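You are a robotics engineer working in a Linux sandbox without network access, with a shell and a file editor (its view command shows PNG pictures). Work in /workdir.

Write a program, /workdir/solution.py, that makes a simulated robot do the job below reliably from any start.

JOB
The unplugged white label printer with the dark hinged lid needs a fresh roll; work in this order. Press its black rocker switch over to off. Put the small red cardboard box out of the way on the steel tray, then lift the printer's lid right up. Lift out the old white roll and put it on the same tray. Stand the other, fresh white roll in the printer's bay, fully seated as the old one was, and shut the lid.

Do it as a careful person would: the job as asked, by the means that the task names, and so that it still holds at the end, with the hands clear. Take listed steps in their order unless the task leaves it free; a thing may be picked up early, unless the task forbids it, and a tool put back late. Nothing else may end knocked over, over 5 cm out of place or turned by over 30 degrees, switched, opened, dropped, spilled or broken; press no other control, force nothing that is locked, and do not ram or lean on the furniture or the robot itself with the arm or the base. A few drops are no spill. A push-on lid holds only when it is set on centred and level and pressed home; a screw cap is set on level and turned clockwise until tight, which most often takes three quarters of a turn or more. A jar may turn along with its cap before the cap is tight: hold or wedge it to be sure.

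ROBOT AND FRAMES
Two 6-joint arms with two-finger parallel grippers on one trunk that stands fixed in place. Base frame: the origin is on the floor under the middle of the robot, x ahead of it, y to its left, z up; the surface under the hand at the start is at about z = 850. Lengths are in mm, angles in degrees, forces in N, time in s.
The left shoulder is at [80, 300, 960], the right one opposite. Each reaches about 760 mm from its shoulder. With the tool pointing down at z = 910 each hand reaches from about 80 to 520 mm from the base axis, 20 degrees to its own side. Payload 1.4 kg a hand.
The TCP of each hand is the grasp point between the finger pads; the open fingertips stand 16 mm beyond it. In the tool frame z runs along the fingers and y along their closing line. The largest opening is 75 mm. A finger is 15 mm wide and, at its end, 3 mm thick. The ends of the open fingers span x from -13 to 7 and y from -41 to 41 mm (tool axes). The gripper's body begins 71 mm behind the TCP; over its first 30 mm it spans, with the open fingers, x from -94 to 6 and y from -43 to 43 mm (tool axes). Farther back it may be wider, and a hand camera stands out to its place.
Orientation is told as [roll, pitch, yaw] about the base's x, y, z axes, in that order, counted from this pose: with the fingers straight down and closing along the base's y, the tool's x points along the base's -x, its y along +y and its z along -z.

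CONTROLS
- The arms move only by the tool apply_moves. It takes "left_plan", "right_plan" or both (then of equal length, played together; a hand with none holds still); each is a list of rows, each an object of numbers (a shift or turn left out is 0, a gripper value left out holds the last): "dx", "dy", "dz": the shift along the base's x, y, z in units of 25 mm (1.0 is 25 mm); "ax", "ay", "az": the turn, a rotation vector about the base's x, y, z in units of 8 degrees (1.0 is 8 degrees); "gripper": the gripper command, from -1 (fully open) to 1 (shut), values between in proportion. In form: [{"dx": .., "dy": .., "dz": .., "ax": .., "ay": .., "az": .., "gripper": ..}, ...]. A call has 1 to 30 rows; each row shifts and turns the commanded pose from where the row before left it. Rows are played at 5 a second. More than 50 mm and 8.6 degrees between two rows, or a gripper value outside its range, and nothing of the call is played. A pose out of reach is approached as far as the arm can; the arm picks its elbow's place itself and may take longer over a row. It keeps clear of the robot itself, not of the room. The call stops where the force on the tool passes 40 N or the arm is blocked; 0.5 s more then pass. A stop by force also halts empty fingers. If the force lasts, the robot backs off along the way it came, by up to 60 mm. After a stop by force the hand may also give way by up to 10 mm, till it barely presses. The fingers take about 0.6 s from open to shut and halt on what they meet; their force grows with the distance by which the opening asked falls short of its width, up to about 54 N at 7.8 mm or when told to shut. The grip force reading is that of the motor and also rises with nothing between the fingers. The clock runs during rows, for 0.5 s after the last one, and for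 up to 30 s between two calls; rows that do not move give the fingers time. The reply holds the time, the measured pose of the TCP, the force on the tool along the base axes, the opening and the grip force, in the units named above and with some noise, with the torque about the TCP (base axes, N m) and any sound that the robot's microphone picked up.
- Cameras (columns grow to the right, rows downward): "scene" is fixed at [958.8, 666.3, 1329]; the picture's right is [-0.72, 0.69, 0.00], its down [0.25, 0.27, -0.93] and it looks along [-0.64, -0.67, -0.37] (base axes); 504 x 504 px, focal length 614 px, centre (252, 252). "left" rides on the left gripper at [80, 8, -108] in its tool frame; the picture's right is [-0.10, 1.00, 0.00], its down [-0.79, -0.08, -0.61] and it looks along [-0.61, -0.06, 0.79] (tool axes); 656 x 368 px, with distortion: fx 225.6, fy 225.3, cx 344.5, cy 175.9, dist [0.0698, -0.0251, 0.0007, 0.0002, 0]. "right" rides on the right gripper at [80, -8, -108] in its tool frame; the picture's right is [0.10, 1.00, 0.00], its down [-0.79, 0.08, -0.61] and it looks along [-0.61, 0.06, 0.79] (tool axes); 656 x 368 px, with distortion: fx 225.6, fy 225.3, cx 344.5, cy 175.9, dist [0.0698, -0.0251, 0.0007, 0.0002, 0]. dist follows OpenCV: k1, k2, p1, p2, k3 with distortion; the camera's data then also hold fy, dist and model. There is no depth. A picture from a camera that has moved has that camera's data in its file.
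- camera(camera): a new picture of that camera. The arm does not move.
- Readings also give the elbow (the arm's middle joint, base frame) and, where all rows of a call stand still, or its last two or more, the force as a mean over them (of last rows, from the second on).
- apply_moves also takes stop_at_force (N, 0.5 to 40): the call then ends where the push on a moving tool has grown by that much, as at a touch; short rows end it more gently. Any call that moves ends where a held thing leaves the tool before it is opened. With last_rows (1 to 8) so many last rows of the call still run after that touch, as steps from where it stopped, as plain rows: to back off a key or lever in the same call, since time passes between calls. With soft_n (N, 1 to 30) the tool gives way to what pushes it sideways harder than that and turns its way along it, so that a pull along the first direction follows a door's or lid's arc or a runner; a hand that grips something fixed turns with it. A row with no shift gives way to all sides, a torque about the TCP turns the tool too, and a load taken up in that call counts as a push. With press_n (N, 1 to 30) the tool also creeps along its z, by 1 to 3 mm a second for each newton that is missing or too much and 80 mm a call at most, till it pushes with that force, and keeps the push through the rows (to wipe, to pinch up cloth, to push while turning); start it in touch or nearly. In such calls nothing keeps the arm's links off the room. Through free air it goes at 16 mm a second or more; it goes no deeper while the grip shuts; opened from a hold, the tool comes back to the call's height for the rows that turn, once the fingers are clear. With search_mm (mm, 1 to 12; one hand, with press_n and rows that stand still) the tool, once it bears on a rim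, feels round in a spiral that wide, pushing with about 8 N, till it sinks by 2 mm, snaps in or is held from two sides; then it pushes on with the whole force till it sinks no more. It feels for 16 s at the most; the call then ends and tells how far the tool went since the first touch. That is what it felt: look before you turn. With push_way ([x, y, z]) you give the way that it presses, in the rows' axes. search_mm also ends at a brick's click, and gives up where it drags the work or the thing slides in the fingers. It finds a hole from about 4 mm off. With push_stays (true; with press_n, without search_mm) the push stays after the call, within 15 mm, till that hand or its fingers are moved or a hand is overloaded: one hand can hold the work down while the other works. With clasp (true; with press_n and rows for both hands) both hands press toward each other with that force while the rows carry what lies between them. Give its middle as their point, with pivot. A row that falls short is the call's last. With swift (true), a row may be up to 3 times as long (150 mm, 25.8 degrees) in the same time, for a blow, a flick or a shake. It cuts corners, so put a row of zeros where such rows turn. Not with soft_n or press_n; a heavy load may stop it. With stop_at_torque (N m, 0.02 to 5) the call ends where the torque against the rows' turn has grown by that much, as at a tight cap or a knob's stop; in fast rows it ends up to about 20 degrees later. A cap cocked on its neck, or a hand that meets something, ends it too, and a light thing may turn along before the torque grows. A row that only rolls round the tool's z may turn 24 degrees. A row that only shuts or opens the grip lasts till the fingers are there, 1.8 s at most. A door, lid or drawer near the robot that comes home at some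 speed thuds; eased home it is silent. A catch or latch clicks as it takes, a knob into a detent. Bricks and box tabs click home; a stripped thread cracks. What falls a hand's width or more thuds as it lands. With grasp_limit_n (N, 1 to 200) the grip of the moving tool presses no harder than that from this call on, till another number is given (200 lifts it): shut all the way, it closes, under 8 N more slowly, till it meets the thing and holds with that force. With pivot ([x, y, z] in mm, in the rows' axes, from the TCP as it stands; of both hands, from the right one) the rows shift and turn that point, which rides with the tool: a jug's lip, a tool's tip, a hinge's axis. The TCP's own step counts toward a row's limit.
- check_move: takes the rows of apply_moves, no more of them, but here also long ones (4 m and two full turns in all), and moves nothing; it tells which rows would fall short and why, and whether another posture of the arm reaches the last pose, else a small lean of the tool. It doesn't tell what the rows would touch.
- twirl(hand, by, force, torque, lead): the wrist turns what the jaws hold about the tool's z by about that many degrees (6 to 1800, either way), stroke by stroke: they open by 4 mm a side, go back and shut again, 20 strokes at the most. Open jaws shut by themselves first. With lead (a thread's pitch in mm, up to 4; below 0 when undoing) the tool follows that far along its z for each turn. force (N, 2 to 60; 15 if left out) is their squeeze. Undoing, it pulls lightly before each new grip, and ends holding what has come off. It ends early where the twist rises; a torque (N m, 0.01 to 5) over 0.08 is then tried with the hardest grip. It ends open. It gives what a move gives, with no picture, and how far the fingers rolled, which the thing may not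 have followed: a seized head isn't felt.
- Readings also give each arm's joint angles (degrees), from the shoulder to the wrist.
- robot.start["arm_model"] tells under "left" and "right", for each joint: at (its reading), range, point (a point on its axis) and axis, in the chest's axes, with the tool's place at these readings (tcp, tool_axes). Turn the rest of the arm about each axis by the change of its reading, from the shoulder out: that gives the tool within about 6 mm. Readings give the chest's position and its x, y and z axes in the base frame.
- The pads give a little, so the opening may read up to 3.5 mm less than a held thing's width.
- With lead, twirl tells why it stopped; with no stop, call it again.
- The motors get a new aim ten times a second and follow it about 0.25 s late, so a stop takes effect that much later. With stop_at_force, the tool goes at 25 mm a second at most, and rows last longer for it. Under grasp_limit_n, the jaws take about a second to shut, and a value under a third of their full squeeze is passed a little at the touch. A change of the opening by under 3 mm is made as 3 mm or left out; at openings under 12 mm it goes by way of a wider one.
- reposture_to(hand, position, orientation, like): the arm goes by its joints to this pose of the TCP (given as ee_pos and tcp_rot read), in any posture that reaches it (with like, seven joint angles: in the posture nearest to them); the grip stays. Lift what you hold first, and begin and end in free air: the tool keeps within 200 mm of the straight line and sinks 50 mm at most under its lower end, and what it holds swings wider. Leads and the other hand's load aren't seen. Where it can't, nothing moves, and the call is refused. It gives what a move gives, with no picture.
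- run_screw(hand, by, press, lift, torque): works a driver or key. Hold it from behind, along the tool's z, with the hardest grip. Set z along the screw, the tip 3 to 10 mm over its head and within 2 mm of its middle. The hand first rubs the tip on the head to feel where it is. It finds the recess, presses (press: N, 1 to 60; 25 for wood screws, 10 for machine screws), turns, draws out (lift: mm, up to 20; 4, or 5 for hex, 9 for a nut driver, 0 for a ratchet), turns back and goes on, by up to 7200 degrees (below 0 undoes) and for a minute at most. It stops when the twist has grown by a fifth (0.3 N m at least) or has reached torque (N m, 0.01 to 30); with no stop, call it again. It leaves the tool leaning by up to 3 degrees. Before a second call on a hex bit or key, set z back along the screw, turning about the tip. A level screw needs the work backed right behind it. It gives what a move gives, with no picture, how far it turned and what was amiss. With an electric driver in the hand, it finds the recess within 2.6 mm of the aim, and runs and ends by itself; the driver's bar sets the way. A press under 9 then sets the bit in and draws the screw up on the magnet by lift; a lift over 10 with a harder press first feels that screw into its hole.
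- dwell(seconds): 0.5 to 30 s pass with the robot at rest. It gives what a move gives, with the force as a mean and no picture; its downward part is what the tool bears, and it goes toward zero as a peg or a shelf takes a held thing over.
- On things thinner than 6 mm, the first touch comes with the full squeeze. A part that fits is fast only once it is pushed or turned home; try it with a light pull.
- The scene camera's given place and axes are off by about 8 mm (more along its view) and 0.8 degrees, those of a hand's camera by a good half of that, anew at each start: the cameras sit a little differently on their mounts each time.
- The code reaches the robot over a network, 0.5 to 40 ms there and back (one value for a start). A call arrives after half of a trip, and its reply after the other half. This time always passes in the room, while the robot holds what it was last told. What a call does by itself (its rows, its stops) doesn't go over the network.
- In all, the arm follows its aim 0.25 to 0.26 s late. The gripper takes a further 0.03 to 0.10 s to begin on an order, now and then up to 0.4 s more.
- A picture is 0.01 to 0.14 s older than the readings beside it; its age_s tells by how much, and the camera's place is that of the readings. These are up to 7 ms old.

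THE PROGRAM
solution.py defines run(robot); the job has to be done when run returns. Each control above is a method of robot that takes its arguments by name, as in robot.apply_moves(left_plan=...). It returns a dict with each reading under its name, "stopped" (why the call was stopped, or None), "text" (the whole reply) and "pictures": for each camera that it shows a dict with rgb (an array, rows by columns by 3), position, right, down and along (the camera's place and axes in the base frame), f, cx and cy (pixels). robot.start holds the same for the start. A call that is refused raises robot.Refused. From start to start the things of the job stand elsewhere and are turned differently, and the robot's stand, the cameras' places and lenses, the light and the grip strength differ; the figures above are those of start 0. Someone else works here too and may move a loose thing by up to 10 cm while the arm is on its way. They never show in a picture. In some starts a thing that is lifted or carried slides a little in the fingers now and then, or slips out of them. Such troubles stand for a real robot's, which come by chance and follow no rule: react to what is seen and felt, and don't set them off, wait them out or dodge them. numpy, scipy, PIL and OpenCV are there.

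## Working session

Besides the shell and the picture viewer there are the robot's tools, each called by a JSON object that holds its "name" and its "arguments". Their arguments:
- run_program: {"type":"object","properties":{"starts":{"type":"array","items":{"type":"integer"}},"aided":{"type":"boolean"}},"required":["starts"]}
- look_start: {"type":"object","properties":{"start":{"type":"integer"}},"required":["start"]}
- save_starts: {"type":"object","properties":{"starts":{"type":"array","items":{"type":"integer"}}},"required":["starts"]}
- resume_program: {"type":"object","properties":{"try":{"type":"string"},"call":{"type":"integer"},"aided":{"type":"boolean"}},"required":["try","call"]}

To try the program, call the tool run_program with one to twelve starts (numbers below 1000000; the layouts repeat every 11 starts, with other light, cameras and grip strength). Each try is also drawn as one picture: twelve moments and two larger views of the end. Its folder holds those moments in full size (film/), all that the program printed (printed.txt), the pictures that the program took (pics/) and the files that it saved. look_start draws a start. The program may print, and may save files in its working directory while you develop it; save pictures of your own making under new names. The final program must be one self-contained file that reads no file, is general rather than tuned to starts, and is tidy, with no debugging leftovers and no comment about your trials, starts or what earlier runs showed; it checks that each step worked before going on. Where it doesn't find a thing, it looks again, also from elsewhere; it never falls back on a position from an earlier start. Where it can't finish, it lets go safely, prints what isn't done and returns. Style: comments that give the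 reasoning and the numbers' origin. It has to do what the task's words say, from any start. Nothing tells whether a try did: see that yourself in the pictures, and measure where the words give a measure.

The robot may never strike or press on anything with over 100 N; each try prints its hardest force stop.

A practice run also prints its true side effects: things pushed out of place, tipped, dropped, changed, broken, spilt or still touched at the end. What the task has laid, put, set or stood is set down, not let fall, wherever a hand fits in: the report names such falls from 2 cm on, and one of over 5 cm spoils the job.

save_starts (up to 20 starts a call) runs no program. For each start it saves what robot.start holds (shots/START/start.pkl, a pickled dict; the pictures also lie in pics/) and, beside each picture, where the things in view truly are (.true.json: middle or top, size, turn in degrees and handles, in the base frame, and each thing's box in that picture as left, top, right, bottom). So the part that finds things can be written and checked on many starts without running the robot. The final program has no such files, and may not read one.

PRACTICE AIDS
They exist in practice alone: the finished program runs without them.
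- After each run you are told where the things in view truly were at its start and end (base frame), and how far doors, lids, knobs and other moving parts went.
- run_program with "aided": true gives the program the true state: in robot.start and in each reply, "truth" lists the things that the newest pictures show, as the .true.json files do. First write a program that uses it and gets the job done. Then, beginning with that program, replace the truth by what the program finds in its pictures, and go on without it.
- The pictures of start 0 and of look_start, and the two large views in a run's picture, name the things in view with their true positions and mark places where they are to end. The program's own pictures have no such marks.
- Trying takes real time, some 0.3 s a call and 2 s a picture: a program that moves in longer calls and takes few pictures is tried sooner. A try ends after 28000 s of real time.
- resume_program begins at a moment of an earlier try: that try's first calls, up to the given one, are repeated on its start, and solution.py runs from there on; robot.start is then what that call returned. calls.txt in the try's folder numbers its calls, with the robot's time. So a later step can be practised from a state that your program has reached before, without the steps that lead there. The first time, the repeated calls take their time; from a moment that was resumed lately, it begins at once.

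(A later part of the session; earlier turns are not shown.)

View /workdir/pics/all_scene.png

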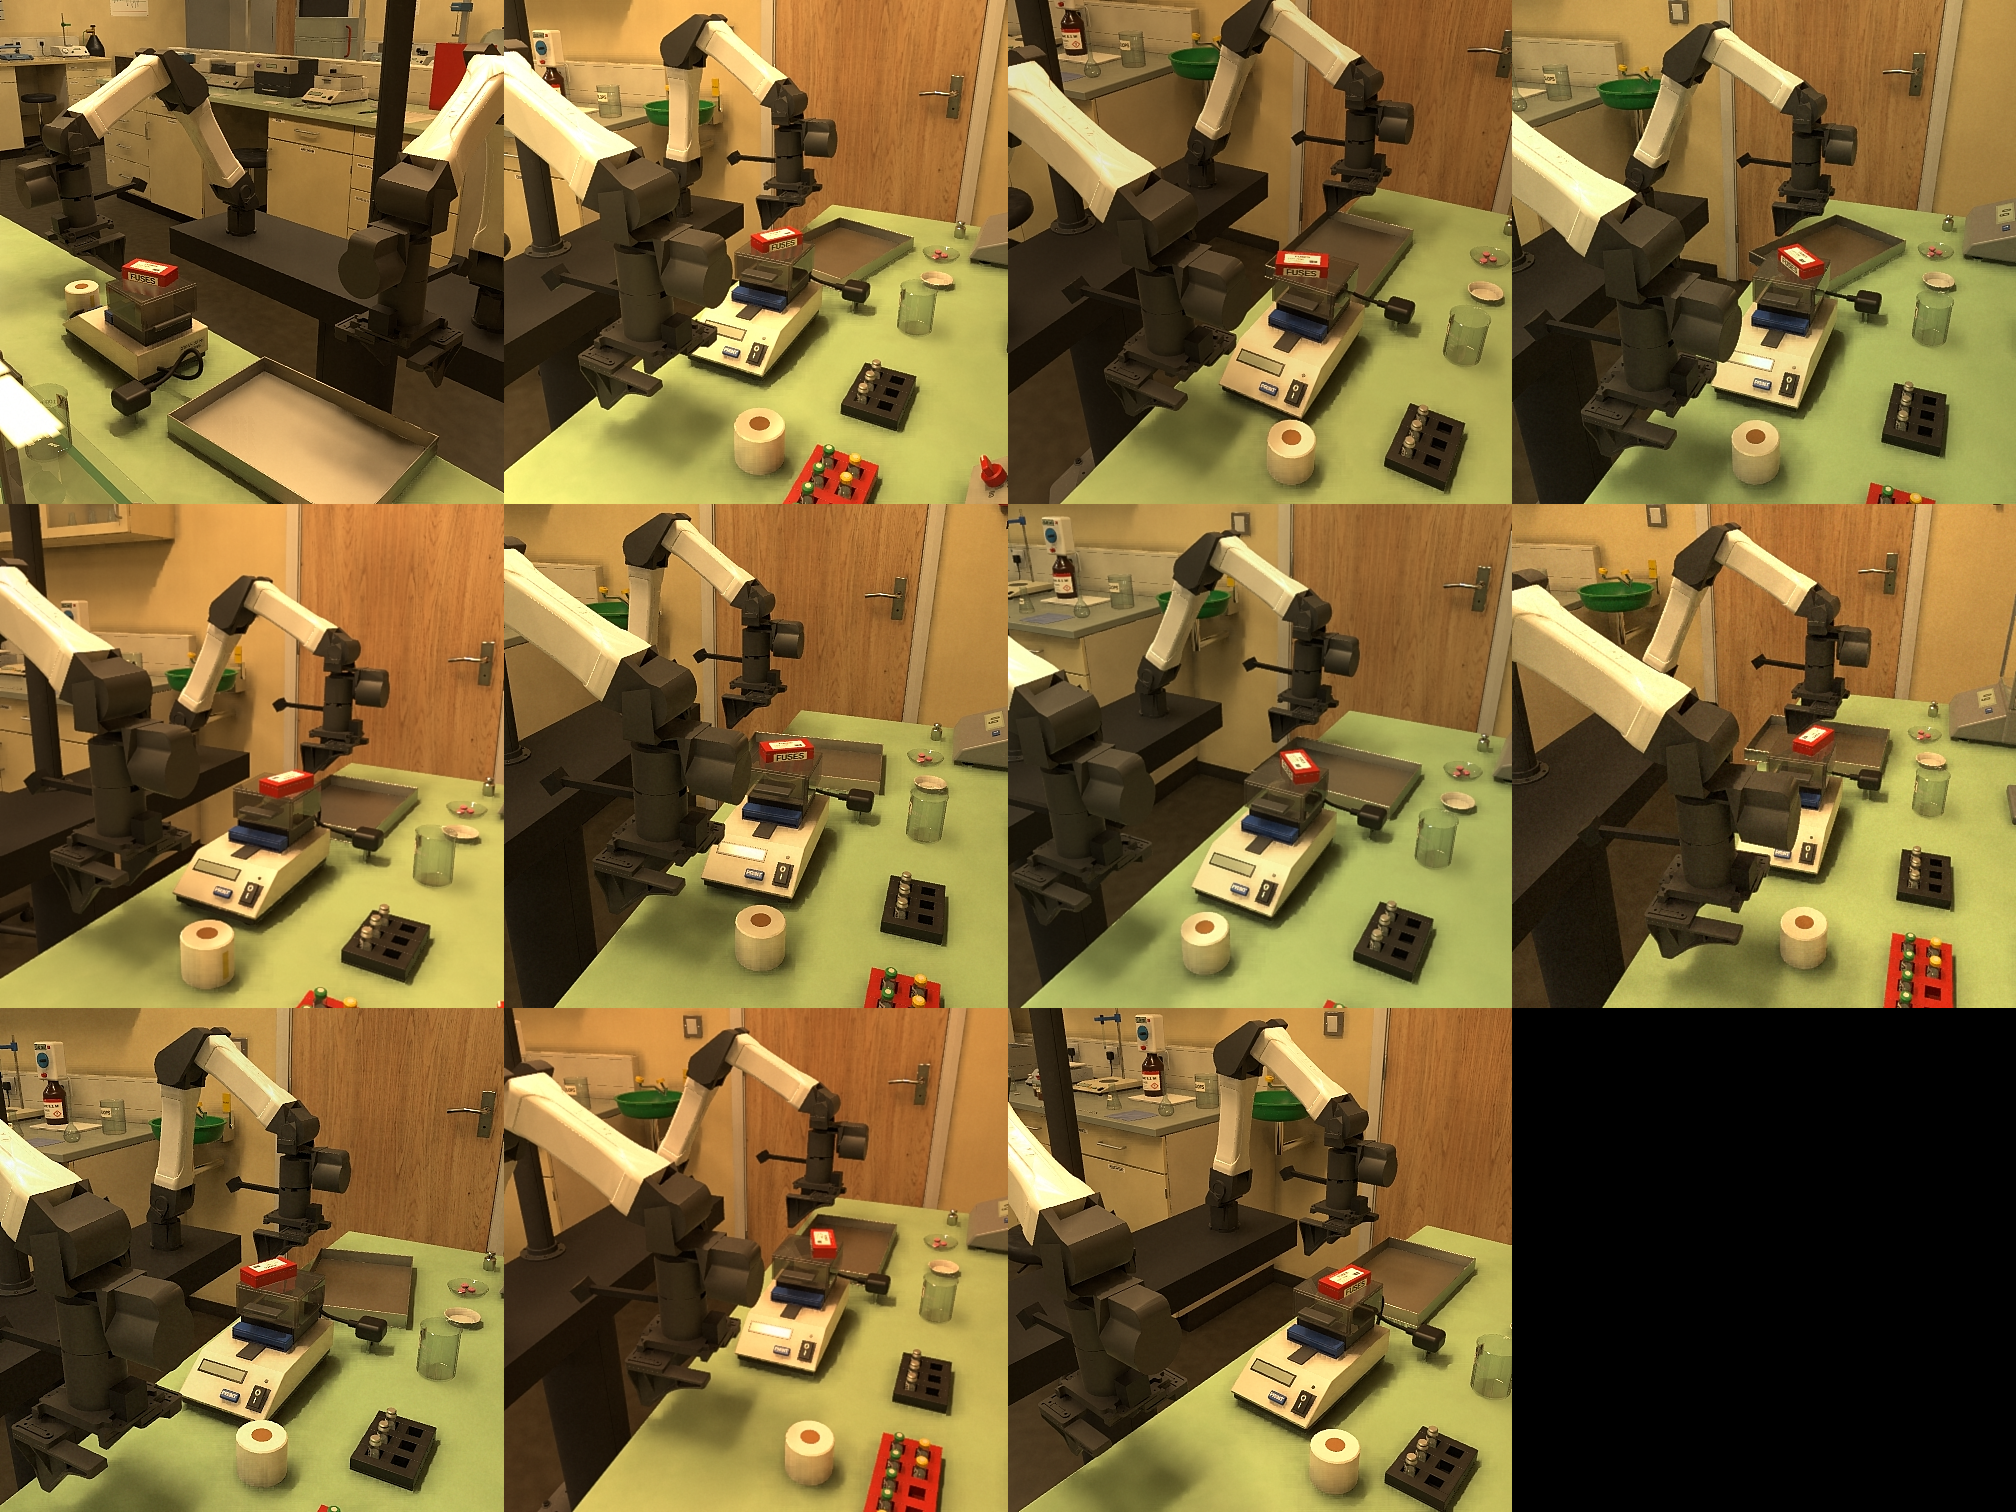

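```bash
cd /workdir; python3 -c "
from PIL import Image
W=Image.new('RGB',(1600,1600))
for k,(i,b) in enumerate([(10,(210,240,410,440)),(2,(195,235,395,435)),(0,(40,240,240,440)),(6,(170,225,370,425))]):
    W.paste(Image.open(f'/workdir/shots/{i}/pics/000_scene.png').crop(b).resize((800,800),Image.LANCZOS),(800*(k%2),800*(k//2)))
W.save('/workdir/pics/zoom.png')
W=Image.new('RGB',(656*3,368*4))
for i in range(11):
    W.paste(Image.open(f'/workdir/shots/{i}/pics/000_right.png'),(656*(i%3),368*(i//3)))
W.save('/workdir/pics/all_right.png')
"
```

```text
(no output)
```

View /workdir/pics/zoom.png

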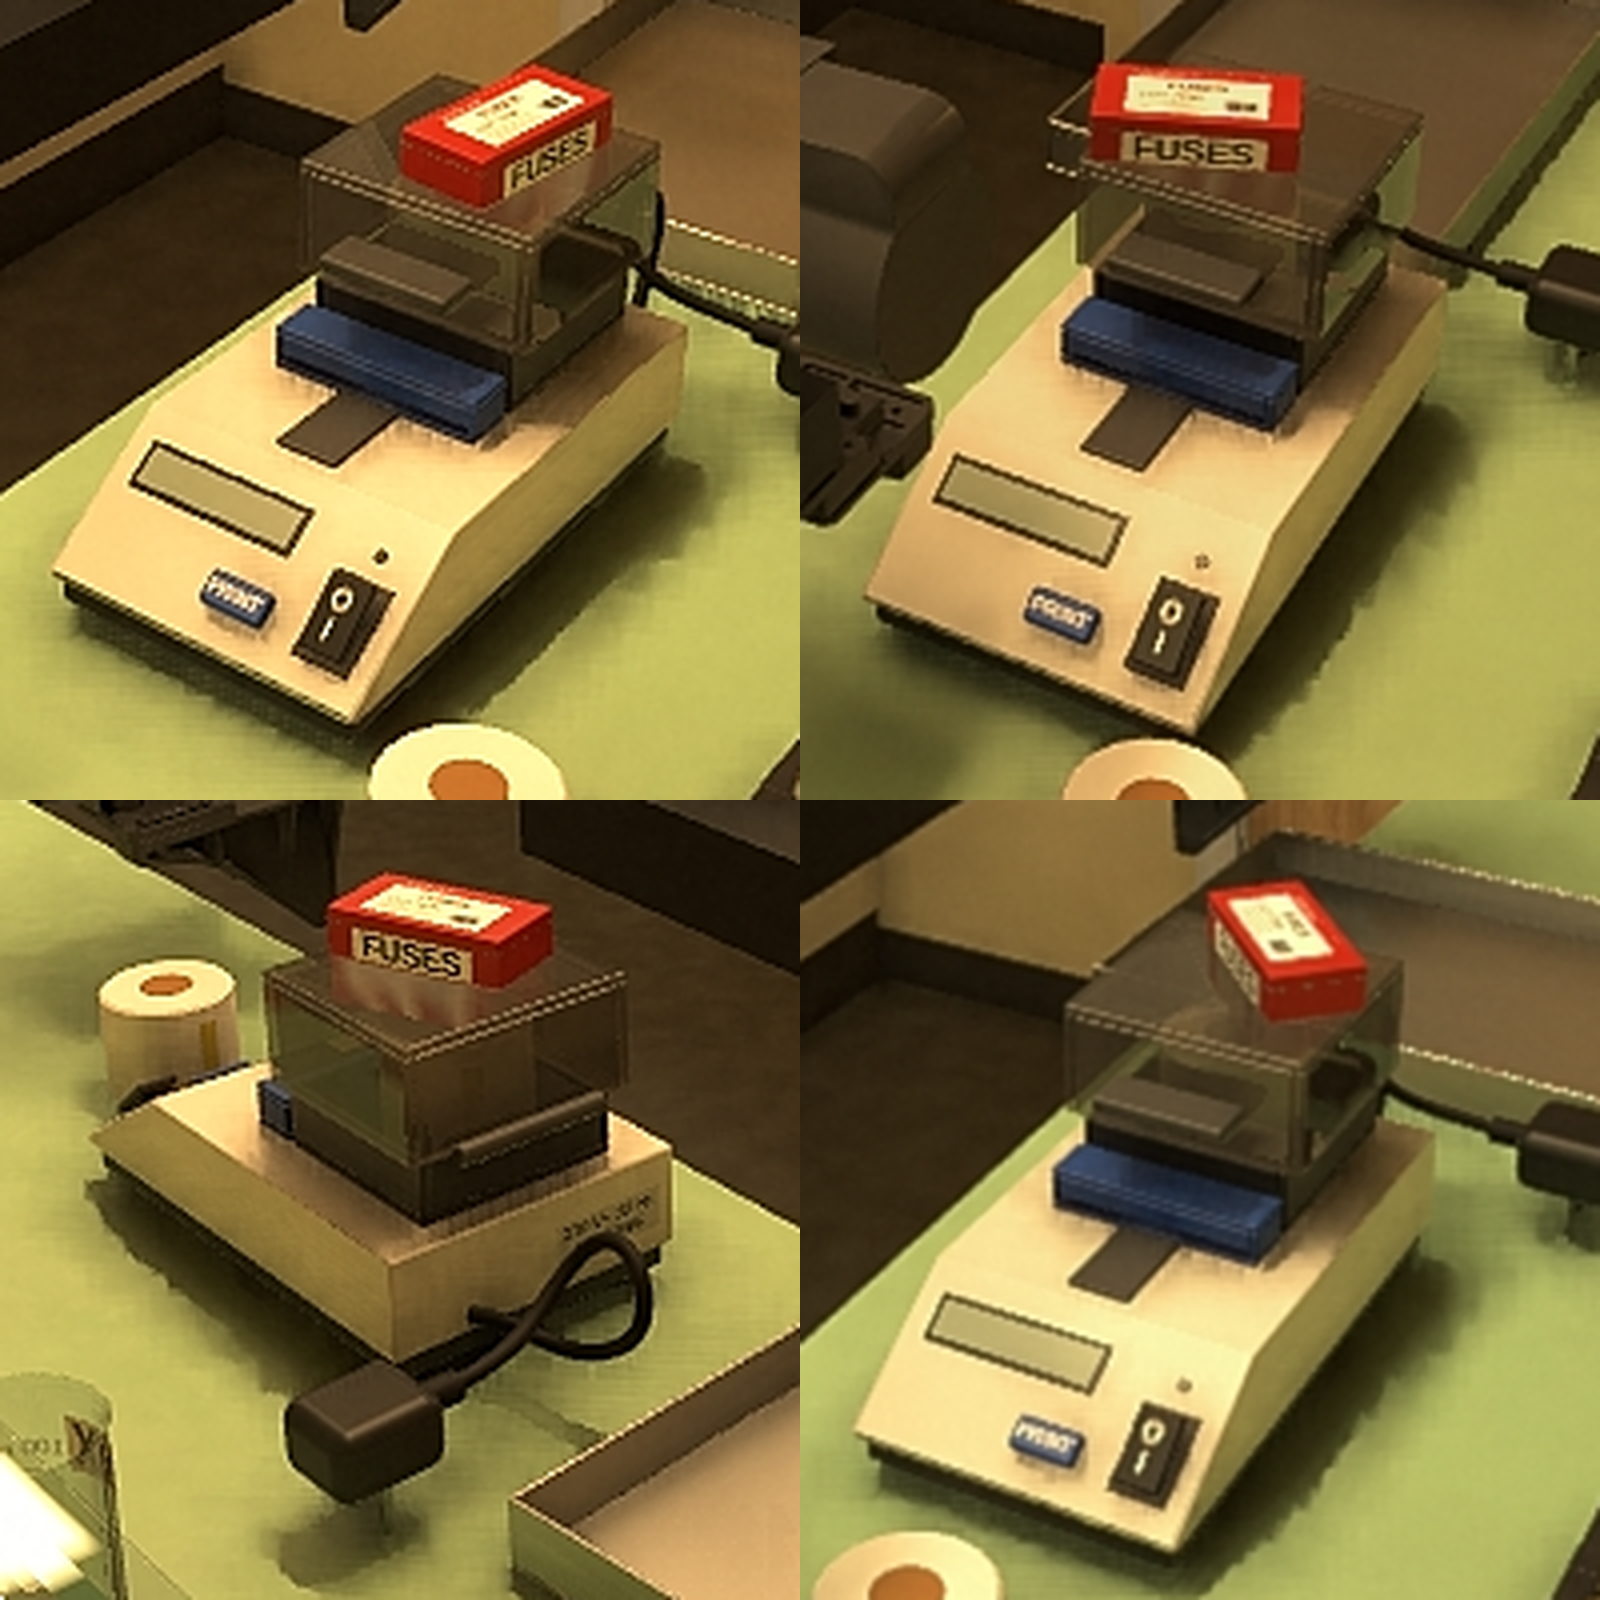

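View /workdir/pics/all_right.png

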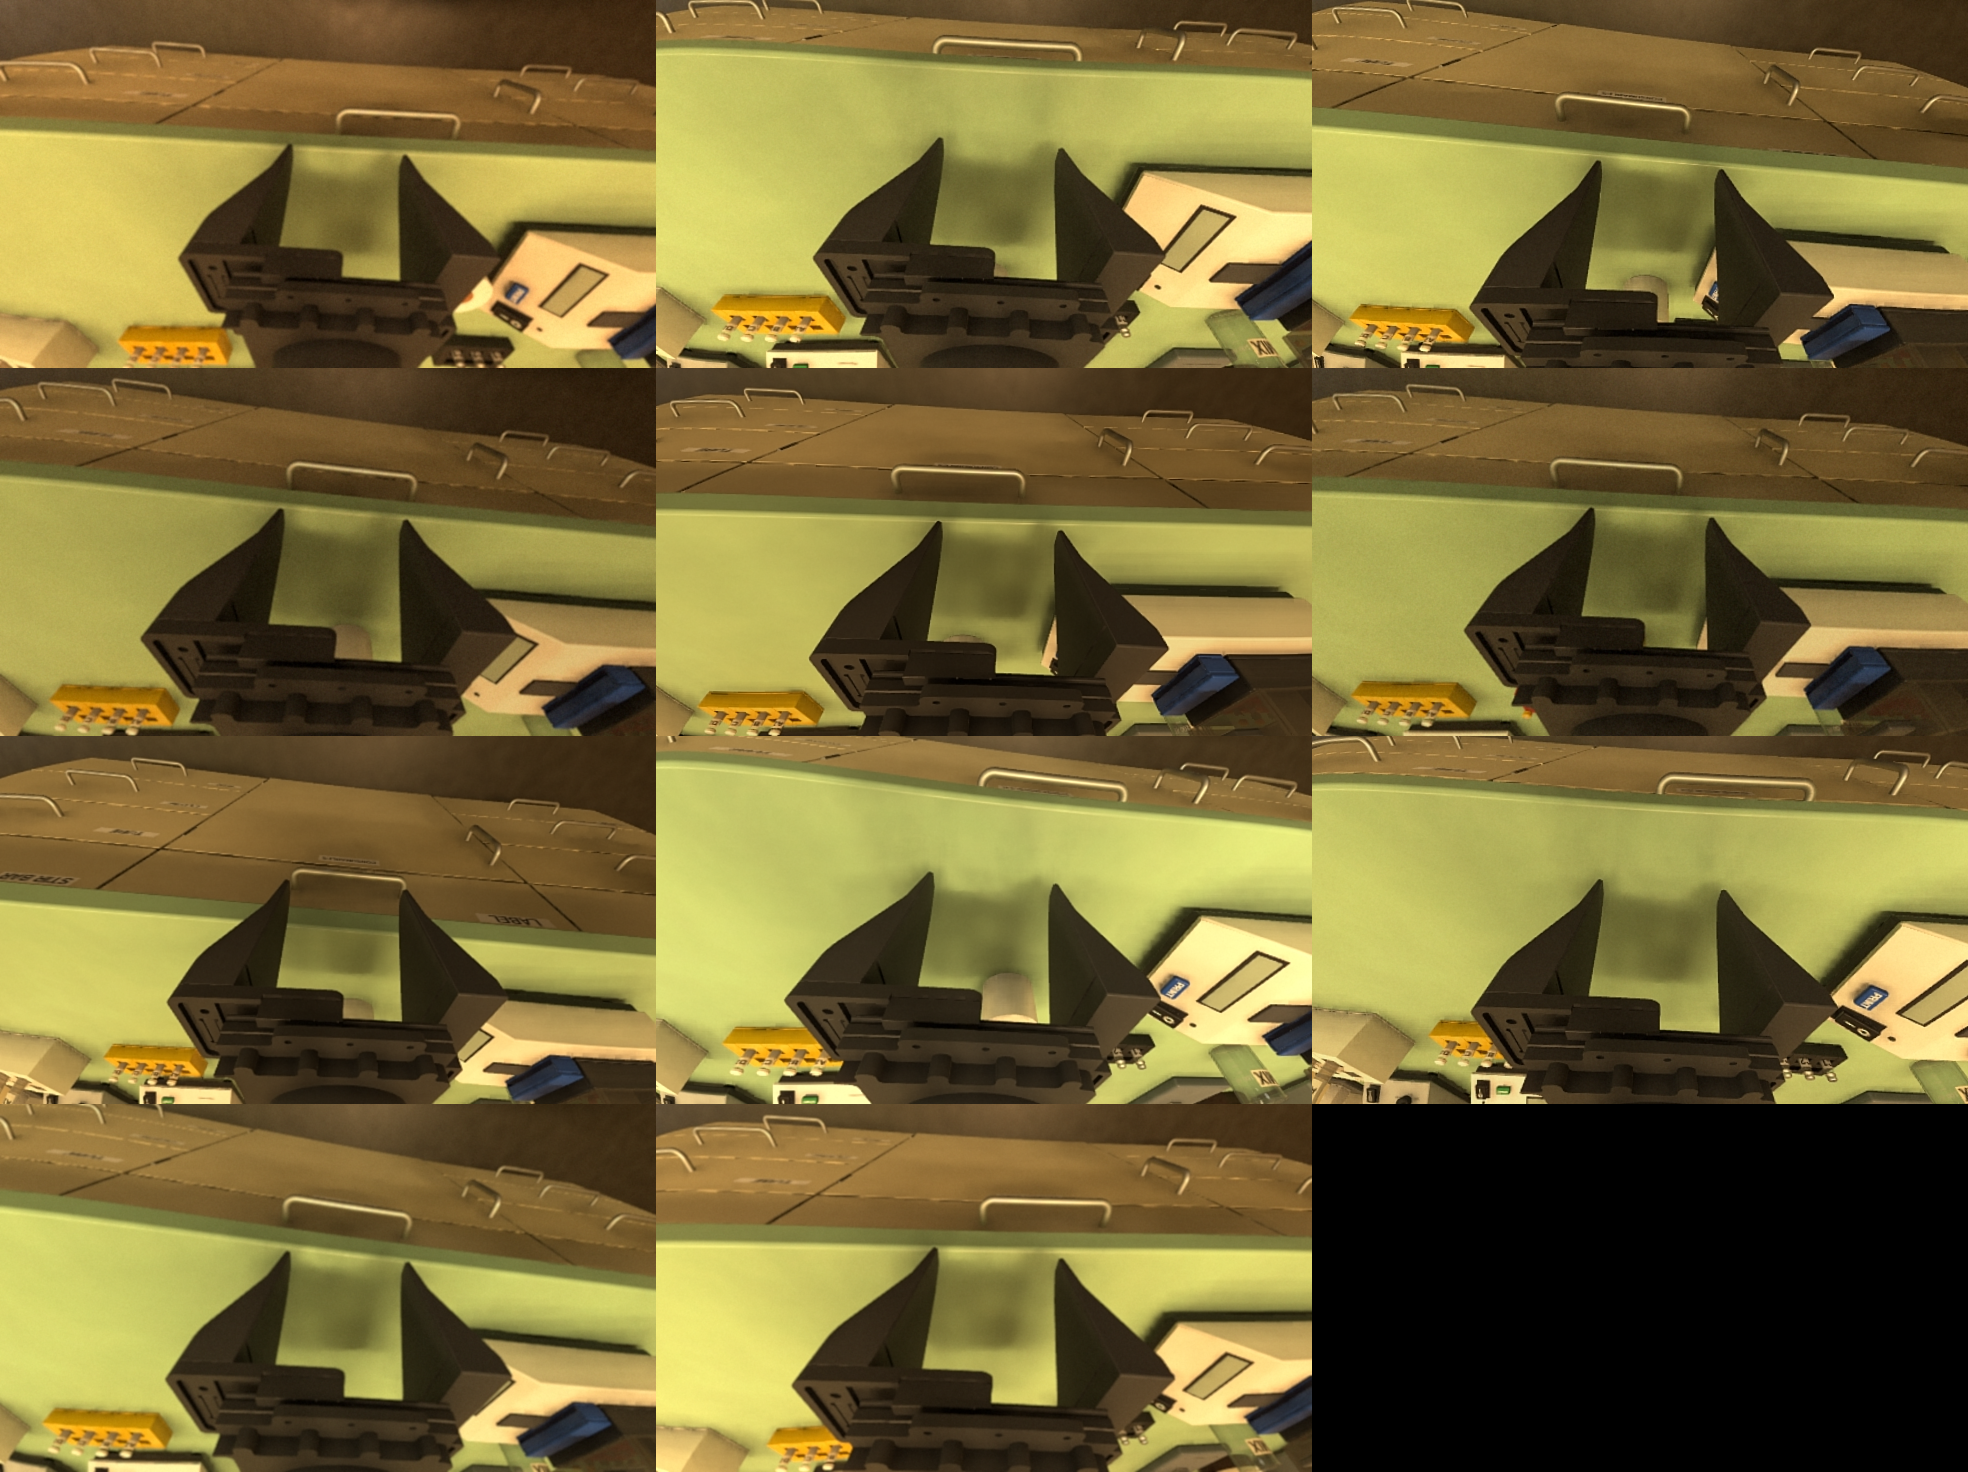

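{"name": "save_starts", "arguments": {"starts": [11,12,13,14,15,16,17,18,19,20,21,22,33,44,55,23,24,25,26,27]}}

```text
shots/11: start.pkl, pics/000_scene.true.json, pics/000_right.true.json, pics/000_left.true.json
shots/12: start.pkl, pics/000_scene.true.json, pics/000_right.true.json, pics/000_left.true.json
shots/13: start.pkl, pics/000_scene.true.json, pics/000_right.true.json, pics/000_left.true.json
shots/14: start.pkl, pics/000_scene.true.json, pics/000_right.true.json, pics/000_left.true.json
shots/15: start.pkl, pics/000_scene.true.json, pics/000_right.true.json, pics/000_left.true.json
shots/16: start.pkl, pics/000_scene.true.json, pics/000_right.true.json, pics/000_left.true.json
shots/17: start.pkl, pics/000_scene.true.json, pics/000_right.true.json, pics/000_left.true.json
shots/18: start.pkl, pics/000_scene.true.json, pics/000_right.true.json, pics/000_left.true.json
shots/19: start.pkl, pics/000_scene.true.json, pics/000_right.true.json, pics/000_left.true.json
shots/20: start.pkl, pics/000_scene.true.json, pics/000_right.true.json, pics/000_left.true.json
shots/21: start.pkl, pics/000_scene.true.json, pics/000_right.true.json, pics/000_left.true.json
shots/22: start.pkl, pics/000_scene.true.json, pics/000_right.true.json, pics/000_left.true.json
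shots/33: start.pkl, pics/000_scene.true.json, pics/000_right.true.json, pics/000_left.true.json
shots/44: start.pkl, pics/000_scene.true.json, pics/000_right.true.json, pics/000_left.true.json
shots/55: start.pkl, pics/000_scene.true.json, pics/000_right.true.json, pics/000_left.true.json
shots/23: start.pkl, pics/000_scene.true.json, pics/000_right.true.json, pics/000_left.true.json
shots/24: start.pkl, pics/000_scene.true.json, pics/000_right.true.json, pics/000_left.true.json
shots/25: start.pkl, pics/000_scene.true.json, pics/000_right.true.json, pics/000_left.true.json
shots/26: start.pkl, pics/000_scene.true.json, pics/000_right.true.json, pics/000_left.true.json
shots/27: start.pkl, pics/000_scene.true.json, pics/000_right.true.json, pics/000_left.true.json
```

```bash
cd /workdir; python3 -c "
import json,pickle,os,numpy as np
np.set_printoptions(precision=3,suppress=True,linewidth=200)
for i in sorted(map(int,os.listdir('shots'))):
    s=pickle.load(open(f'shots/{i}/start.pkl','rb'))
    seen={}
    for c in ['scene','left','right']:
        for t in json.load(open(f'shots/{i}/pics/000_{c}.true.json'))['things']:
            seen.setdefault(t['name'],t)
    p=s['pictures']
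    g=lambda n:(seen[n]['centre'],seen[n].get('yaw')) if n in seen else None
    print(i,i%11,p['scene']['position'],p['scene']['f'],[(p[c]['f'],p[c]['cx'],p[c]['cy'],p[c]['dist'][:2]) for c in ('right',)],g('label printer'),g('spare parts box'),g('label roll'),g('steel tray'))
"
```

```text
0 0 [ 958.8  666.3 1329. ] 613.7 [(225.6, 344.5, 175.9, array([ 0.07 , -0.025]))] ([520.0, -40.0, 890.0], 0.0) ([513.0, 5.0, 984.0], 111.0) ([515.0, -196.0, 873.0], -174.0) ([501.0, 279.0, 862.0], -175.0)
1 1 [ 801.1 -732.5 1302.8] 561.4 [(225.6, 344.5, 175.9, array([ 0.07 , -0.025]))] ([470.0, -90.0, 890.0], 0.0) ([469.0, -27.0, 984.0], 59.0) ([582.0, -305.0, 873.0], -97.0) ([476.0, 253.0, 862.0], -15.0)
2 2 [ 792.8 -702.3 1390.8] 566.7 [(225.6, 344.5, 175.9, array([ 0.07 , -0.025]))] ([520.0, -140.0, 890.0], 0.0) ([504.0, -96.0, 984.0], 23.0) ([593.0, -299.0, 873.0], 176.0) ([468.0, 160.0, 862.0], 179.0)
3 3 [ 725.6 -715.8 1362.7] 560.7 [(225.6, 344.5, 175.9, array([ 0.07 , -0.025]))] ([520.0, -90.0, 890.0], 0.0) ([530.0, -28.0, 984.0], -41.0) ([557.0, -283.0, 873.0], -164.0) ([509.0, 250.0, 862.0], 153.0)
4 4 [ 873.5 -749.8 1213.7] 586.5 [(225.6, 344.5, 175.9, array([ 0.07 , -0.025]))] ([520.0, -140.0, 890.0], 0.0) ([543.0, -100.0, 984.0], -106.0) ([577.0, -334.0, 873.0], 75.0) ([520.0, 180.0, 862.0], 0.0)
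5 5 [ 716.9 -799.2 1307. ] 573.1 [(225.6, 344.5, 175.9, array([ 0.07 , -0.025]))] ([520.0, -140.0, 890.0], 0.0) ([520.0, -73.0, 984.0], 33.0) ([567.0, -328.0, 873.0], -156.0) ([502.0, 179.0, 862.0], 95.0)
6 6 [ 876.7 -667.  1343.2] 569.0 [(225.6, 344.5, 175.9, array([ 0.07 , -0.025]))] ([570.0, -90.0, 890.0], 0.0) ([582.0, -20.0, 984.0], -46.0) ([586.0, -273.0, 873.0], 126.0) ([555.0, 207.0, 862.0], -92.0)
7 7 [ 628.7 -740.5 1352.4] 560.1 [(225.6, 344.5, 175.9, array([ 0.07 , -0.025]))] None ([485.0, 26.0, 984.0], -107.0) ([474.0, 23.0, 932.0], 114.0) ([453.0, 266.0, 862.0], 89.0)
8 8 [ 799.6 -654.8 1302.3] 604.4 [(225.6, 344.5, 175.9, array([ 0.07 , -0.025]))] ([470.0, -40.0, 890.0], 0.0) ([454.0, 10.0, 984.0], -114.0) ([555.0, -195.0, 873.0], -86.0) ([482.0, 298.0, 862.0], -166.0)
9 9 [ 735.1 -799.4 1338.5] 553.9 [(225.6, 344.5, 175.9, array([ 0.07 , -0.025]))] ([520.0, -90.0, 890.0], 0.0) ([542.0, -30.0, 984.0], -71.0) ([615.0, -343.0, 873.0], 175.0) ([520.0, 230.0, 862.0], 0.0)
10 10 [ 884.7 -624.2 1357. ] 604.0 [(225.6, 344.5, 175.9, array([ 0.07 , -0.025]))] ([520.0, -40.0, 890.0], 0.0) ([530.0, 16.0, 984.0], 82.0) ([513.0, 19.0, 932.0], 139.0) ([482.0, 305.0, 862.0], 1.0)
11 0 [ 905.2  682.3 1386.2] 641.3 [(225.6, 344.5, 175.9, array([ 0.07 , -0.025]))] ([520.0, -40.0, 890.0], 0.0) ([513.0, 5.0, 984.0], 111.0) ([515.0, -196.0, 873.0], -174.0) ([501.0, 279.0, 862.0], -175.0)
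12 1 [ 828.  -687.2 1384.9] 552.0 [(225.6, 344.5, 175.9, array([ 0.07 , -0.025]))] ([470.0, -90.0, 890.0], 0.0) ([469.0, -27.0, 984.0], 59.0) ([470.0, -35.0, 932.0], 0.0) ([476.0, 253.0, 862.0], -15.0)
13 2 [ 700.9 -781.9 1281.3] 574.4 [(225.6, 344.5, 175.9, array([ 0.07 , -0.025]))] ([520.0, -140.0, 890.0], 0.0) ([504.0, -96.0, 984.0], 23.0) ([593.0, -299.0, 873.0], 176.0) ([468.0, 160.0, 862.0], 179.0)
14 3 [ 724.  -745.4 1273.7] 570.0 [(225.6, 344.5, 175.9, array([ 0.07 , -0.025]))] ([520.0, -90.0, 890.0], 0.0) ([530.0, -28.0, 984.0], -41.0) ([557.0, -283.0, 873.0], -164.0) ([509.0, 250.0, 862.0], 153.0)
15 4 [ 995.9  523.  1407.7] 596.6 [(225.6, 344.5, 175.9, array([ 0.07 , -0.025]))] ([520.0, -140.0, 890.0], 0.0) ([543.0, -100.0, 984.0], -106.0) ([577.0, -334.0, 873.0], 75.0) ([520.0, 180.0, 862.0], 0.0)
16 5 [ 683.  -781.9 1384. ] 568.1 [(225.6, 344.5, 175.9, array([ 0.07 , -0.025]))] ([520.0, -140.0, 890.0], 0.0) ([520.0, -73.0, 984.0], 33.0) ([567.0, -328.0, 873.0], -156.0) ([502.0, 179.0, 862.0], 95.0)
17 6 [ 784.5 -734.4 1273.9] 574.2 [(225.6, 344.5, 175.9, array([ 0.07 , -0.025]))] ([570.0, -90.0, 890.0], 0.0) ([582.0, -20.0, 984.0], -46.0) ([586.0, -273.0, 873.0], 126.0) ([555.0, 207.0, 862.0], -92.0)
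18 7 [ 833.1 -648.3 1350.2] 556.4 [(225.6, 344.5, 175.9, array([ 0.07 , -0.025]))] None ([485.0, 26.0, 984.0], -107.0) ([474.0, 23.0, 932.0], 114.0) ([453.0, 266.0, 862.0], 89.0)
19 8 [ 799.1 -652.4 1299. ] 601.8 [(225.6, 344.5, 175.9, array([ 0.07 , -0.025]))] ([470.0, -40.0, 890.0], 0.0) ([454.0, 10.0, 984.0], -114.0) ([474.0, 19.0, 932.0], -114.0) ([482.0, 298.0, 862.0], -166.0)
20 9 [ 658.2 -798.4 1401.2] 550.1 [(225.6, 344.5, 175.9, array([ 0.07 , -0.025]))] ([520.0, -90.0, 890.0], 0.0) ([542.0, -30.0, 984.0], -71.0) ([615.0, -343.0, 873.0], 175.0) ([520.0, 230.0, 862.0], 0.0)
21 10 [ 801.2 -692.5 1287.3] 619.9 [(225.6, 344.5, 175.9, array([ 0.07 , -0.025]))] ([520.0, -40.0, 890.0], 0.0) ([530.0, 16.0, 984.0], 82.0) ([637.0, -174.0, 873.0], 178.0) ([482.0, 305.0, 862.0], 1.0)
22 0 [ 618.7 -741.5 1264.4] 636.2 [(225.6, 344.5, 175.9, array([ 0.07 , -0.025]))] ([520.0, -40.0, 890.0], 0.0) ([513.0, 5.0, 984.0], 111.0) ([514.0, 12.0, 932.0], 157.0) ([501.0, 279.0, 862.0], -175.0)
23 1 [ 864.9 -649.6 1416.5] 554.0 [(225.6, 344.5, 175.9, array([ 0.07 , -0.025]))] ([470.0, -90.0, 890.0], 0.0) ([469.0, -27.0, 984.0], 59.0) ([470.0, -35.0, 932.0], 0.0) ([476.0, 253.0, 862.0], -15.0)
24 2 [ 965.9 -630.3 1284.3] 577.9 [(225.6, 344.5, 175.9, array([ 0.07 , -0.025]))] ([520.0, -140.0, 890.0], 0.0) ([504.0, -96.0, 984.0], 23.0) ([593.0, -299.0, 873.0], 176.0) ([468.0, 160.0, 862.0], 179.0)
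25 3 [ 913.5 -611.1 1383.7] 581.8 [(225.6, 344.5, 175.9, array([ 0.07 , -0.025]))] ([520.0, -90.0, 890.0], 0.0) ([530.0, -28.0, 984.0], -41.0) ([557.0, -283.0, 873.0], -164.0) ([509.0, 250.0, 862.0], 153.0)
26 4 [1015.7 -638.3 1231. ] 599.7 [(225.6, 344.5, 175.9, array([ 0.07 , -0.025]))] ([520.0, -140.0, 890.0], 0.0) ([543.0, -100.0, 984.0], -106.0) ([577.0, -334.0, 873.0], 75.0) ([520.0, 180.0, 862.0], 0.0)
27 5 [ 807.8 -792.3 1182.9] 603.7 [(225.6, 344.5, 175.9, array([ 0.07 , -0.025]))] ([520.0, -140.0, 890.0], 0.0) ([520.0, -73.0, 984.0], 33.0) ([567.0, -328.0, 873.0], -156.0) ([502.0, 179.0, 862.0], 95.0)
33 0 [ 901.8 -587.2 1343.6] 646.7 [(225.6, 344.5, 175.9, array([ 0.07 , -0.025]))] ([520.0, -40.0, 890.0], 0.0) ([513.0, 5.0, 984.0], 111.0) ([514.0, 12.0, 932.0], 157.0) ([501.0, 279.0, 862.0], -175.0)
44 0 [1058.6  547.4 1355.9] 561.7 [(225.6, 344.5, 175.9, array([ 0.07 , -0.025]))] ([520.0, -40.0, 890.0], 0.0) ([513.0, 5.0, 984.0], 111.0) ([514.0, 12.0, 932.0], 157.0) ([501.0, 279.0, 862.0], -175.0)
55 0 [ 622.7 -714.1 1362.1] 630.1 [(225.6, 344.5, 175.9, array([ 0.07 , -0.025]))] ([520.0, -40.0, 890.0], 0.0) ([513.0, 5.0, 984.0], 111.0) ([514.0, 12.0, 932.0], 157.0) ([501.0, 279.0, 862.0], -175.0)
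```

```bash
mkdir -p /workdir/dev; cd /workdir/dev; cat > kin.py <<'EOF'
import numpy as np, pickle
from scipy.spatial.transform import Rotation as Rot
np.set_printoptions(precision=2,suppress=True,linewidth=200)
def fk(model,chest,q):
    R=np.eye(3); t=np.zeros(3)
    for i in range(7):
        ax=np.array(model['axis'][i],float)
        if not ax.any(): continue
        ax/=np.linalg.norm(ax)
        Ri=Rot.from_rotvec(ax*np.radians(q[i]-model['at'][i])).as_matrix()
        p=np.array(model['point'][i])
        t=t+R@(p-Ri@p); R=R@Ri
    return R@np.array(model['tool_axes']).T, R@np.array(model['tcp'])+t+chest
if __name__=='__main__':
    s=pickle.load(open('../shots/0/start.pkl','rb'))
    for h in ('left','right'):
        m=s['arm_model'][h]
        P=np.array(m['point']);A=np.array(m['axis'])
        print(h,'upper',np.linalg.norm(P[3]-P[1]),'fore',np.linalg.norm(P[4]-P[3]))
        for q in ([0,0,0,90,90,90,0],[0,0,0,90,0,90,0],[0,90,0,2,0,90,0],[10,0,0,90,90,90,0],[0,0,0,90,90,100,0],[0,0,0,90,90,90,10]):
            R,p=fk(m,np.array([0,0,960.]),q); print(q,p,R.T.ravel())
        d=P[4]-P[3]; print('fore angle from vertical',np.degrees(np.arctan2(d[0],d[2])),m['at'][1]+m['at'][3])
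        d=P[3]-P[1]; print('upper angle from vertical',np.degrees(np.arctan2(d[0],d[2])),m['at'][1])
        print(P[5]-P[4],P[6]-P[4],np.array(m['tcp'])-P[4])
EOF
python3 kin.py
```

```text
left upper 264.03511130150855 fore 252.2340183242538
[0, 0, 0, 90, 90, 90, 0] [ 281.01  300.01 1043.7 ] [-1.  0.  0.  0.  1. -0. -0. -0. -1.]
[0, 0, 0, 90, 0, 90, 0] [ 565.32  299.98 1239.97] [-0. -0. -1.  0.  1. -0.  1. -0. -0.]
[0, 90, 0, 2, 0, 90, 0] [829.59 299.95 958.96] [-0.03 -0.   -1.    0.    1.   -0.    1.   -0.   -0.03]
[10, 0, 0, 90, 90, 90, 0] [ 277.65  261.63 1043.7 ] [-0.98  0.17  0.    0.17  0.98 -0.   -0.   -0.   -1.  ]
[0, 0, 0, 90, 90, 100, 0] [ 281.01  328.89 1046.23] [-1.    0.    0.    0.    0.98  0.17 -0.    0.17 -0.98]
[0, 0, 0, 90, 90, 90, 10] [ 281.67  292.37 1043.71] [-0.98 -0.17  0.   -0.17  0.98 -0.   -0.   -0.   -1.  ]
fore angle from vertical 112.51851844770579 126.27
upper angle from vertical 7.945970863212943 7.94
[ 39.7   0.3 -73.9] [   0.3    0.3 -109.3] [ -43.4    1.1 -240.4]
right upper 263.94857453678355 fore 252.28828748081034
[0, 0, 0, 90, 90, 90, 0] [ 280.99 -299.97 1043.72] [-1. -0. -0. -0.  1. -0.  0. -0. -1.]
[0, 0, 0, 90, 0, 90, 0] [ 565.35 -299.97 1240.03] [ 0. -0. -1.  0.  1. -0.  1. -0.  0.]
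[0, 90, 0, 2, 0, 90, 0] [ 829.57 -299.98  959.14] [-0.03 -0.   -1.    0.    1.   -0.    1.   -0.   -0.03]
[10, 0, 0, 90, 90, 90, 0] [ 277.63 -261.59 1043.72] [-0.98 -0.17 -0.   -0.17  0.98 -0.    0.   -0.   -1.  ]
[0, 0, 0, 90, 90, 100, 0] [ 280.99 -328.84 1046.24] [-1.   -0.   -0.   -0.    0.98 -0.17  0.   -0.17 -0.98]
[0, 0, 0, 90, 90, 90, 10] [ 281.67 -292.32 1043.72] [-0.98  0.17 -0.    0.17  0.98 -0.    0.   -0.   -1.  ]
fore angle from vertical 106.4164548017962 120.2
upper angle from vertical 26.79803849137088 26.8
[ 39.8  -0.3 -73.9] [   0.4    0.1 -109.3] [ -43.1    0.8 -240.5]
```

```bash
cd /workdir/dev; cat >> kin.py <<'EOF'
def ik(hand,R,p):
    s=1 if hand=='left' else -1
    x,y,z=R.T
    P5=p-166.5*z-43.5*x
    d=P5[:2]-np.array([60,300*s]); az=np.arctan2(d[1],d[0])
    e=np.array([np.cos(az),np.sin(az),0]); n=np.array([-np.sin(az),np.cos(az),0])
    side=np.arcsin(np.clip(z@n,-1,1))
    pitch=np.arctan2(z@e,z[2]) # from up
    if pitch<0: pitch+=2*np.pi
    r=np.hypot(*d)-20-73.9*np.sin(pitch); h=P5[2]-960-73.9*np.cos(pitch)
    L=np.hypot(r,h); a,b=264,252.3
    c=(L*L-a*a-b*b)/(2*a*b)
    el=np.arccos(np.clip(c,-1,1))
    q2=np.arctan2(r,h)-np.arctan2(b*np.sin(el),a+b*np.cos(el))
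    q3=el+np.radians(13.77); q4=pitch-q2-q3
    x0=e*np.cos(pitch)-np.array([0,0,1])*np.sin(pitch)
    roll=np.arctan2(np.cross(x0,x)@z,x0@x)
    return np.degrees([-s*az,q2,q3,q4,np.pi/2+s*side,-s*roll]),L
def tool(az,tilt,roll=0):
    R0=np.diag([-1.,1,-1])
    return (Rot.from_euler('z',az,degrees=True)*Rot.from_euler('y',-tilt,degrees=True)).as_matrix()@R0@Rot.from_euler('z',roll,degrees=True).as_matrix()
def margin(hand,R,p):
    q,L=ik(hand,R,np.array(p,float))
    return 516.3-L, min(88-abs(q[3]),88-abs(q[4]-90),118-abs(q[5]),118-q[1])
EOF
python3 - <<'EOF'
from kin import *
s=pickle.load(open('../shots/0/start.pkl','rb'))
for h in ('left','right'):
  m=s['arm_model'][h]
  for q in ([10,50,0,70,20,110,30],[-30,60,0,50,-20,60,-70]):
    R,p=fk(m,np.array([0,0,960.]),q); print(q,ik(h,R,p))
def mintilt(h,p,az,need=12):
    for t in range(0,91,2):
        a,b=margin(h,tool(az,t),p)
        if a>need and b>4: return t
    return -1
print('box: min tilt by azimuth')
azs=list(range(-110,111,10))
print(' '*22,' '.join(f'{a:4d}' for a in azs))
for p in [(513,5,984),(469,-27,984),(504,-96,984),(543,-100,984),(582,-20,984),(590,-100,984),(520,-85,945),(570,-35,945),(520,15,945),(470,15,945),(570,15,945),(440,220,890),(480,220,890),(500,140,890),(480,220,862),(500,300,862),(600,300,890),(637,-174,885),(615,-343,885),(612,-170,895)]:
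    for h in ('left','right'):
        print(f'{h:5s}{str(p):17s}',' '.join(f'{mintilt(h,p,a):4d}' for a in azs))
EOF
```

```text
[10, 50, 0, 70, 20, 110, 30] (array([ 10.04,  49.93,  70.2 ,  19.88, 110.02,  30.03]), np.float64(454.97652907617856))
[-30, 60, 0, 50, -20, 60, -70] (array([-30.05,  60.06,  49.94, -19.99,  59.94, -69.99]), np.float64(490.80329525728774))
[10, 50, 0, 70, 20, 110, 30] (array([ 10.04,  49.94,  70.19,  19.88, 110.03,  30.03]), np.float64(455.014189948948))
[-30, 60, 0, 50, -20, 60, -70] (array([-30.06,  60.06,  49.95, -20.01,  59.95, -70.  ]), np.float64(490.79647604390544))
box: min tilt by azimuth
                       -110 -100  -90  -80  -70  -60  -50  -40  -30  -20  -10    0   10   20   30   40   50   60   70   80   90  100  110
left (513, 5, 984)       -1   66   48   40   36   34   32   32   32   32   34   36   38   46   56   -1   -1   -1   -1   -1   -1   -1   -1
right(513, 5, 984)       -1   -1   -1   -1   -1   -1   -1   -1   60   48   40   36   34   34   32   32   34   34   38   42   50   66   -1
left (469, -27, 984)     72   48   38   34   30   30   28   28   28   28   30   32   36   44   60   -1   -1   -1   -1   -1   -1   -1   -1
right(469, -27, 984)     -1   -1   -1   -1   -1   -1   -1   60   34   28   26   24   22   22   22   22   22   22   24   26   30   38   -1
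left (504, -96, 984)     84   68   58   50   46   44   44   42   44   44   48   52   60   74   -1   -1   -1   -1   -1   -1   -1   -1   -1
right(504, -96, 984)     -1   -1   -1   -1   -1   -1   -1   34   28   24   22   22   20   20   20   20   22   22   24   28   34   -1   -1
left (543, -100, 984)    -1   80   68   60   56   52   50   50   50   52   54   60   68   80   -1   -1   -1   -1   -1   -1   -1   -1   -1
right(543, -100, 984)    -1   -1   -1   -1   -1   -1   -1   48   38   34   30   30   28   28   28   28   30   32   36   42   58   -1   -1
left (582, -20, 984)     -1   88   74   62   56   50   48   46   46   48   48   52   58   66   78   -1   -1   -1   -1   -1   -1   -1   -1
right(582, -20, 984)     -1   -1   -1   -1   -1   -1   -1   84   68   56   50   46   44   42   42   42   44   48   52   60   74   -1   -1
left (590, -100, 984)    -1   -1   84   74   66   62   60   58   58   60   64   68   78   88   -1   -1   -1   -1   -1   -1   -1   -1   -1
right(590, -100, 984)    -1   -1   -1   -1   -1   -1   -1   64   52   44   40   38   38   36   38   38   40   44   50   62   82   -1   -1
left (520, -85, 945)     -1   68   56   48   44   42   40   40   40   42   44   48   56   68   -1   -1   -1   -1   -1   -1   -1   -1   -1
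right(520, -85, 945)     -1   -1   -1   -1   -1   -1   56   34   26   24   22   20   20   20   20   20   20   22   24   26   34   54   -1
left (570, -35, 945)     -1   82   66   56   50   46   44   42   42   42   44   48   54   62   78   -1   -1   -1   -1   -1   -1   -1   -1
right(570, -35, 945)     -1   -1   -1   -1   -1   -1   -1   74   56   46   40   38   36   34   34   34   36   38   42   50   64   -1   -1
left (520, 15, 945)      -1   60   42   36   32   30   28   28   28   28   28   30   32   38   46   76   -1   -1   -1   -1   -1   -1   -1
right(520, 15, 945)      -1   -1   -1   -1   -1   -1   -1   -1   58   46   38   34   32   32   30   30   32   32   36   40   46   62   -1
left (470, 15, 945)      44   28   24   22   20   18   18   18   18   18   18   20   22   24   28   42   -1   -1   -1   -1   -1   -1   -1
right(470, 15, 945)      -1   -1   -1   -1   -1   -1   -1   -1   42   32   28   24   24   22   22   22   22   22   24   26   30   36   54
left (570, 15, 945)      -1   -1   64   52   44   40   38   36   36   36   38   40   44   50   62   82   -1   -1   -1   -1   -1   -1   -1
right(570, 15, 945)      -1   -1   -1   -1   -1   -1   -1   -1   72   58   50   44   42   40   40   40   42   44   48   54   66   84   -1
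left (440, 220, 890)      0    0    0    0    0    0    0    0    0    0    0    0    0    0    0    0    0    0    0    0    0    0   -1
right(440, 220, 890)     -1   -1   -1   -1   -1   -1   -1   -1   -1   -1   86   70   60   52   48   46   46   46   46   50   54   62   74
left (480, 220, 890)      0    0    0    0    0    0    0    0    0    0    0    0    0    0    0    0    0    0    0    0    0    0   -1
right(480, 220, 890)     -1   -1   -1   -1   -1   -1   -1   -1   -1   -1   -1   76   66   58   54   52   52   52   54   58   64   74   -1
left (500, 140, 890)      0    0    0    0    2    4    4    4    6    6    6    4    4    4    2    0    0    0    0    0    0   -1   -1
right(500, 140, 890)     -1   -1   -1   -1   -1   -1   -1   -1   -1   80   64   52   46   44   42   40   40   42   44   46   52   64   80
left (480, 220, 862)      0    0    0    0    0    0    0    0    0    0    0    0    0    0    0    0    0    0    0    0    0    0   -1
right(480, 220, 862)     -1   -1   -1   -1   -1   -1   -1   -1   -1   -1   -1   76   64   56   52   50   50   50   52   56   62   72   -1
left (500, 300, 862)      0    0    0    0    0    0    0    0    0    0    0    0    0    0    0    0    0    0    0    0    0    0    0
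right(500, 300, 862)     -1   -1   -1   -1   -1   -1   -1   -1   -1   -1   -1   -1   -1   -1   -1   78   76   76   80   -1   -1   -1   -1
left (600, 300, 890)     -1   -1   -1   -1   48   34   28   26   24   22   22   22   22   22   24   26   28   34   48   -1   -1   -1   -1
right(600, 300, 890)     -1   -1   -1   -1   -1   -1   -1   -1   -1   -1   -1   -1   -1   -1   -1   -1   -1   -1   -1   -1   -1   -1   -1
left (637, -174, 885)    -1   -1   -1   -1   -1   86   80   78   78   84   -1   -1   -1   -1   -1   -1   -1   -1   -1   -1   -1   -1   -1
right(637, -174, 885)    -1   -1   -1   -1   -1   -1   62   48   40   36   34   34   32   34   34   36   38   44   54   76   -1   -1   -1
left (615, -343, 885)    -1   -1   -1   -1   -1   -1   -1   -1   -1   -1   -1   -1   -1   -1   -1   -1   -1   -1   -1   -1   -1   -1   -1
right(615, -343, 885)    -1   -1   -1   -1   48   36   32   28   26   26   26   26   26   26   28   32   36   46   -1   -1   -1   -1   -1
left (612, -170, 895)    -1   -1   -1   -1   80   72   70   68   70   74   80   -1   -1   -1   -1   -1   -1   -1   -1   -1   -1   -1   -1
right(612, -170, 895)    -1   -1   -1   -1   -1   -1   52   40   34   32   30   28   28   28   30   30   32   36   44   60   -1   -1   -1
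```

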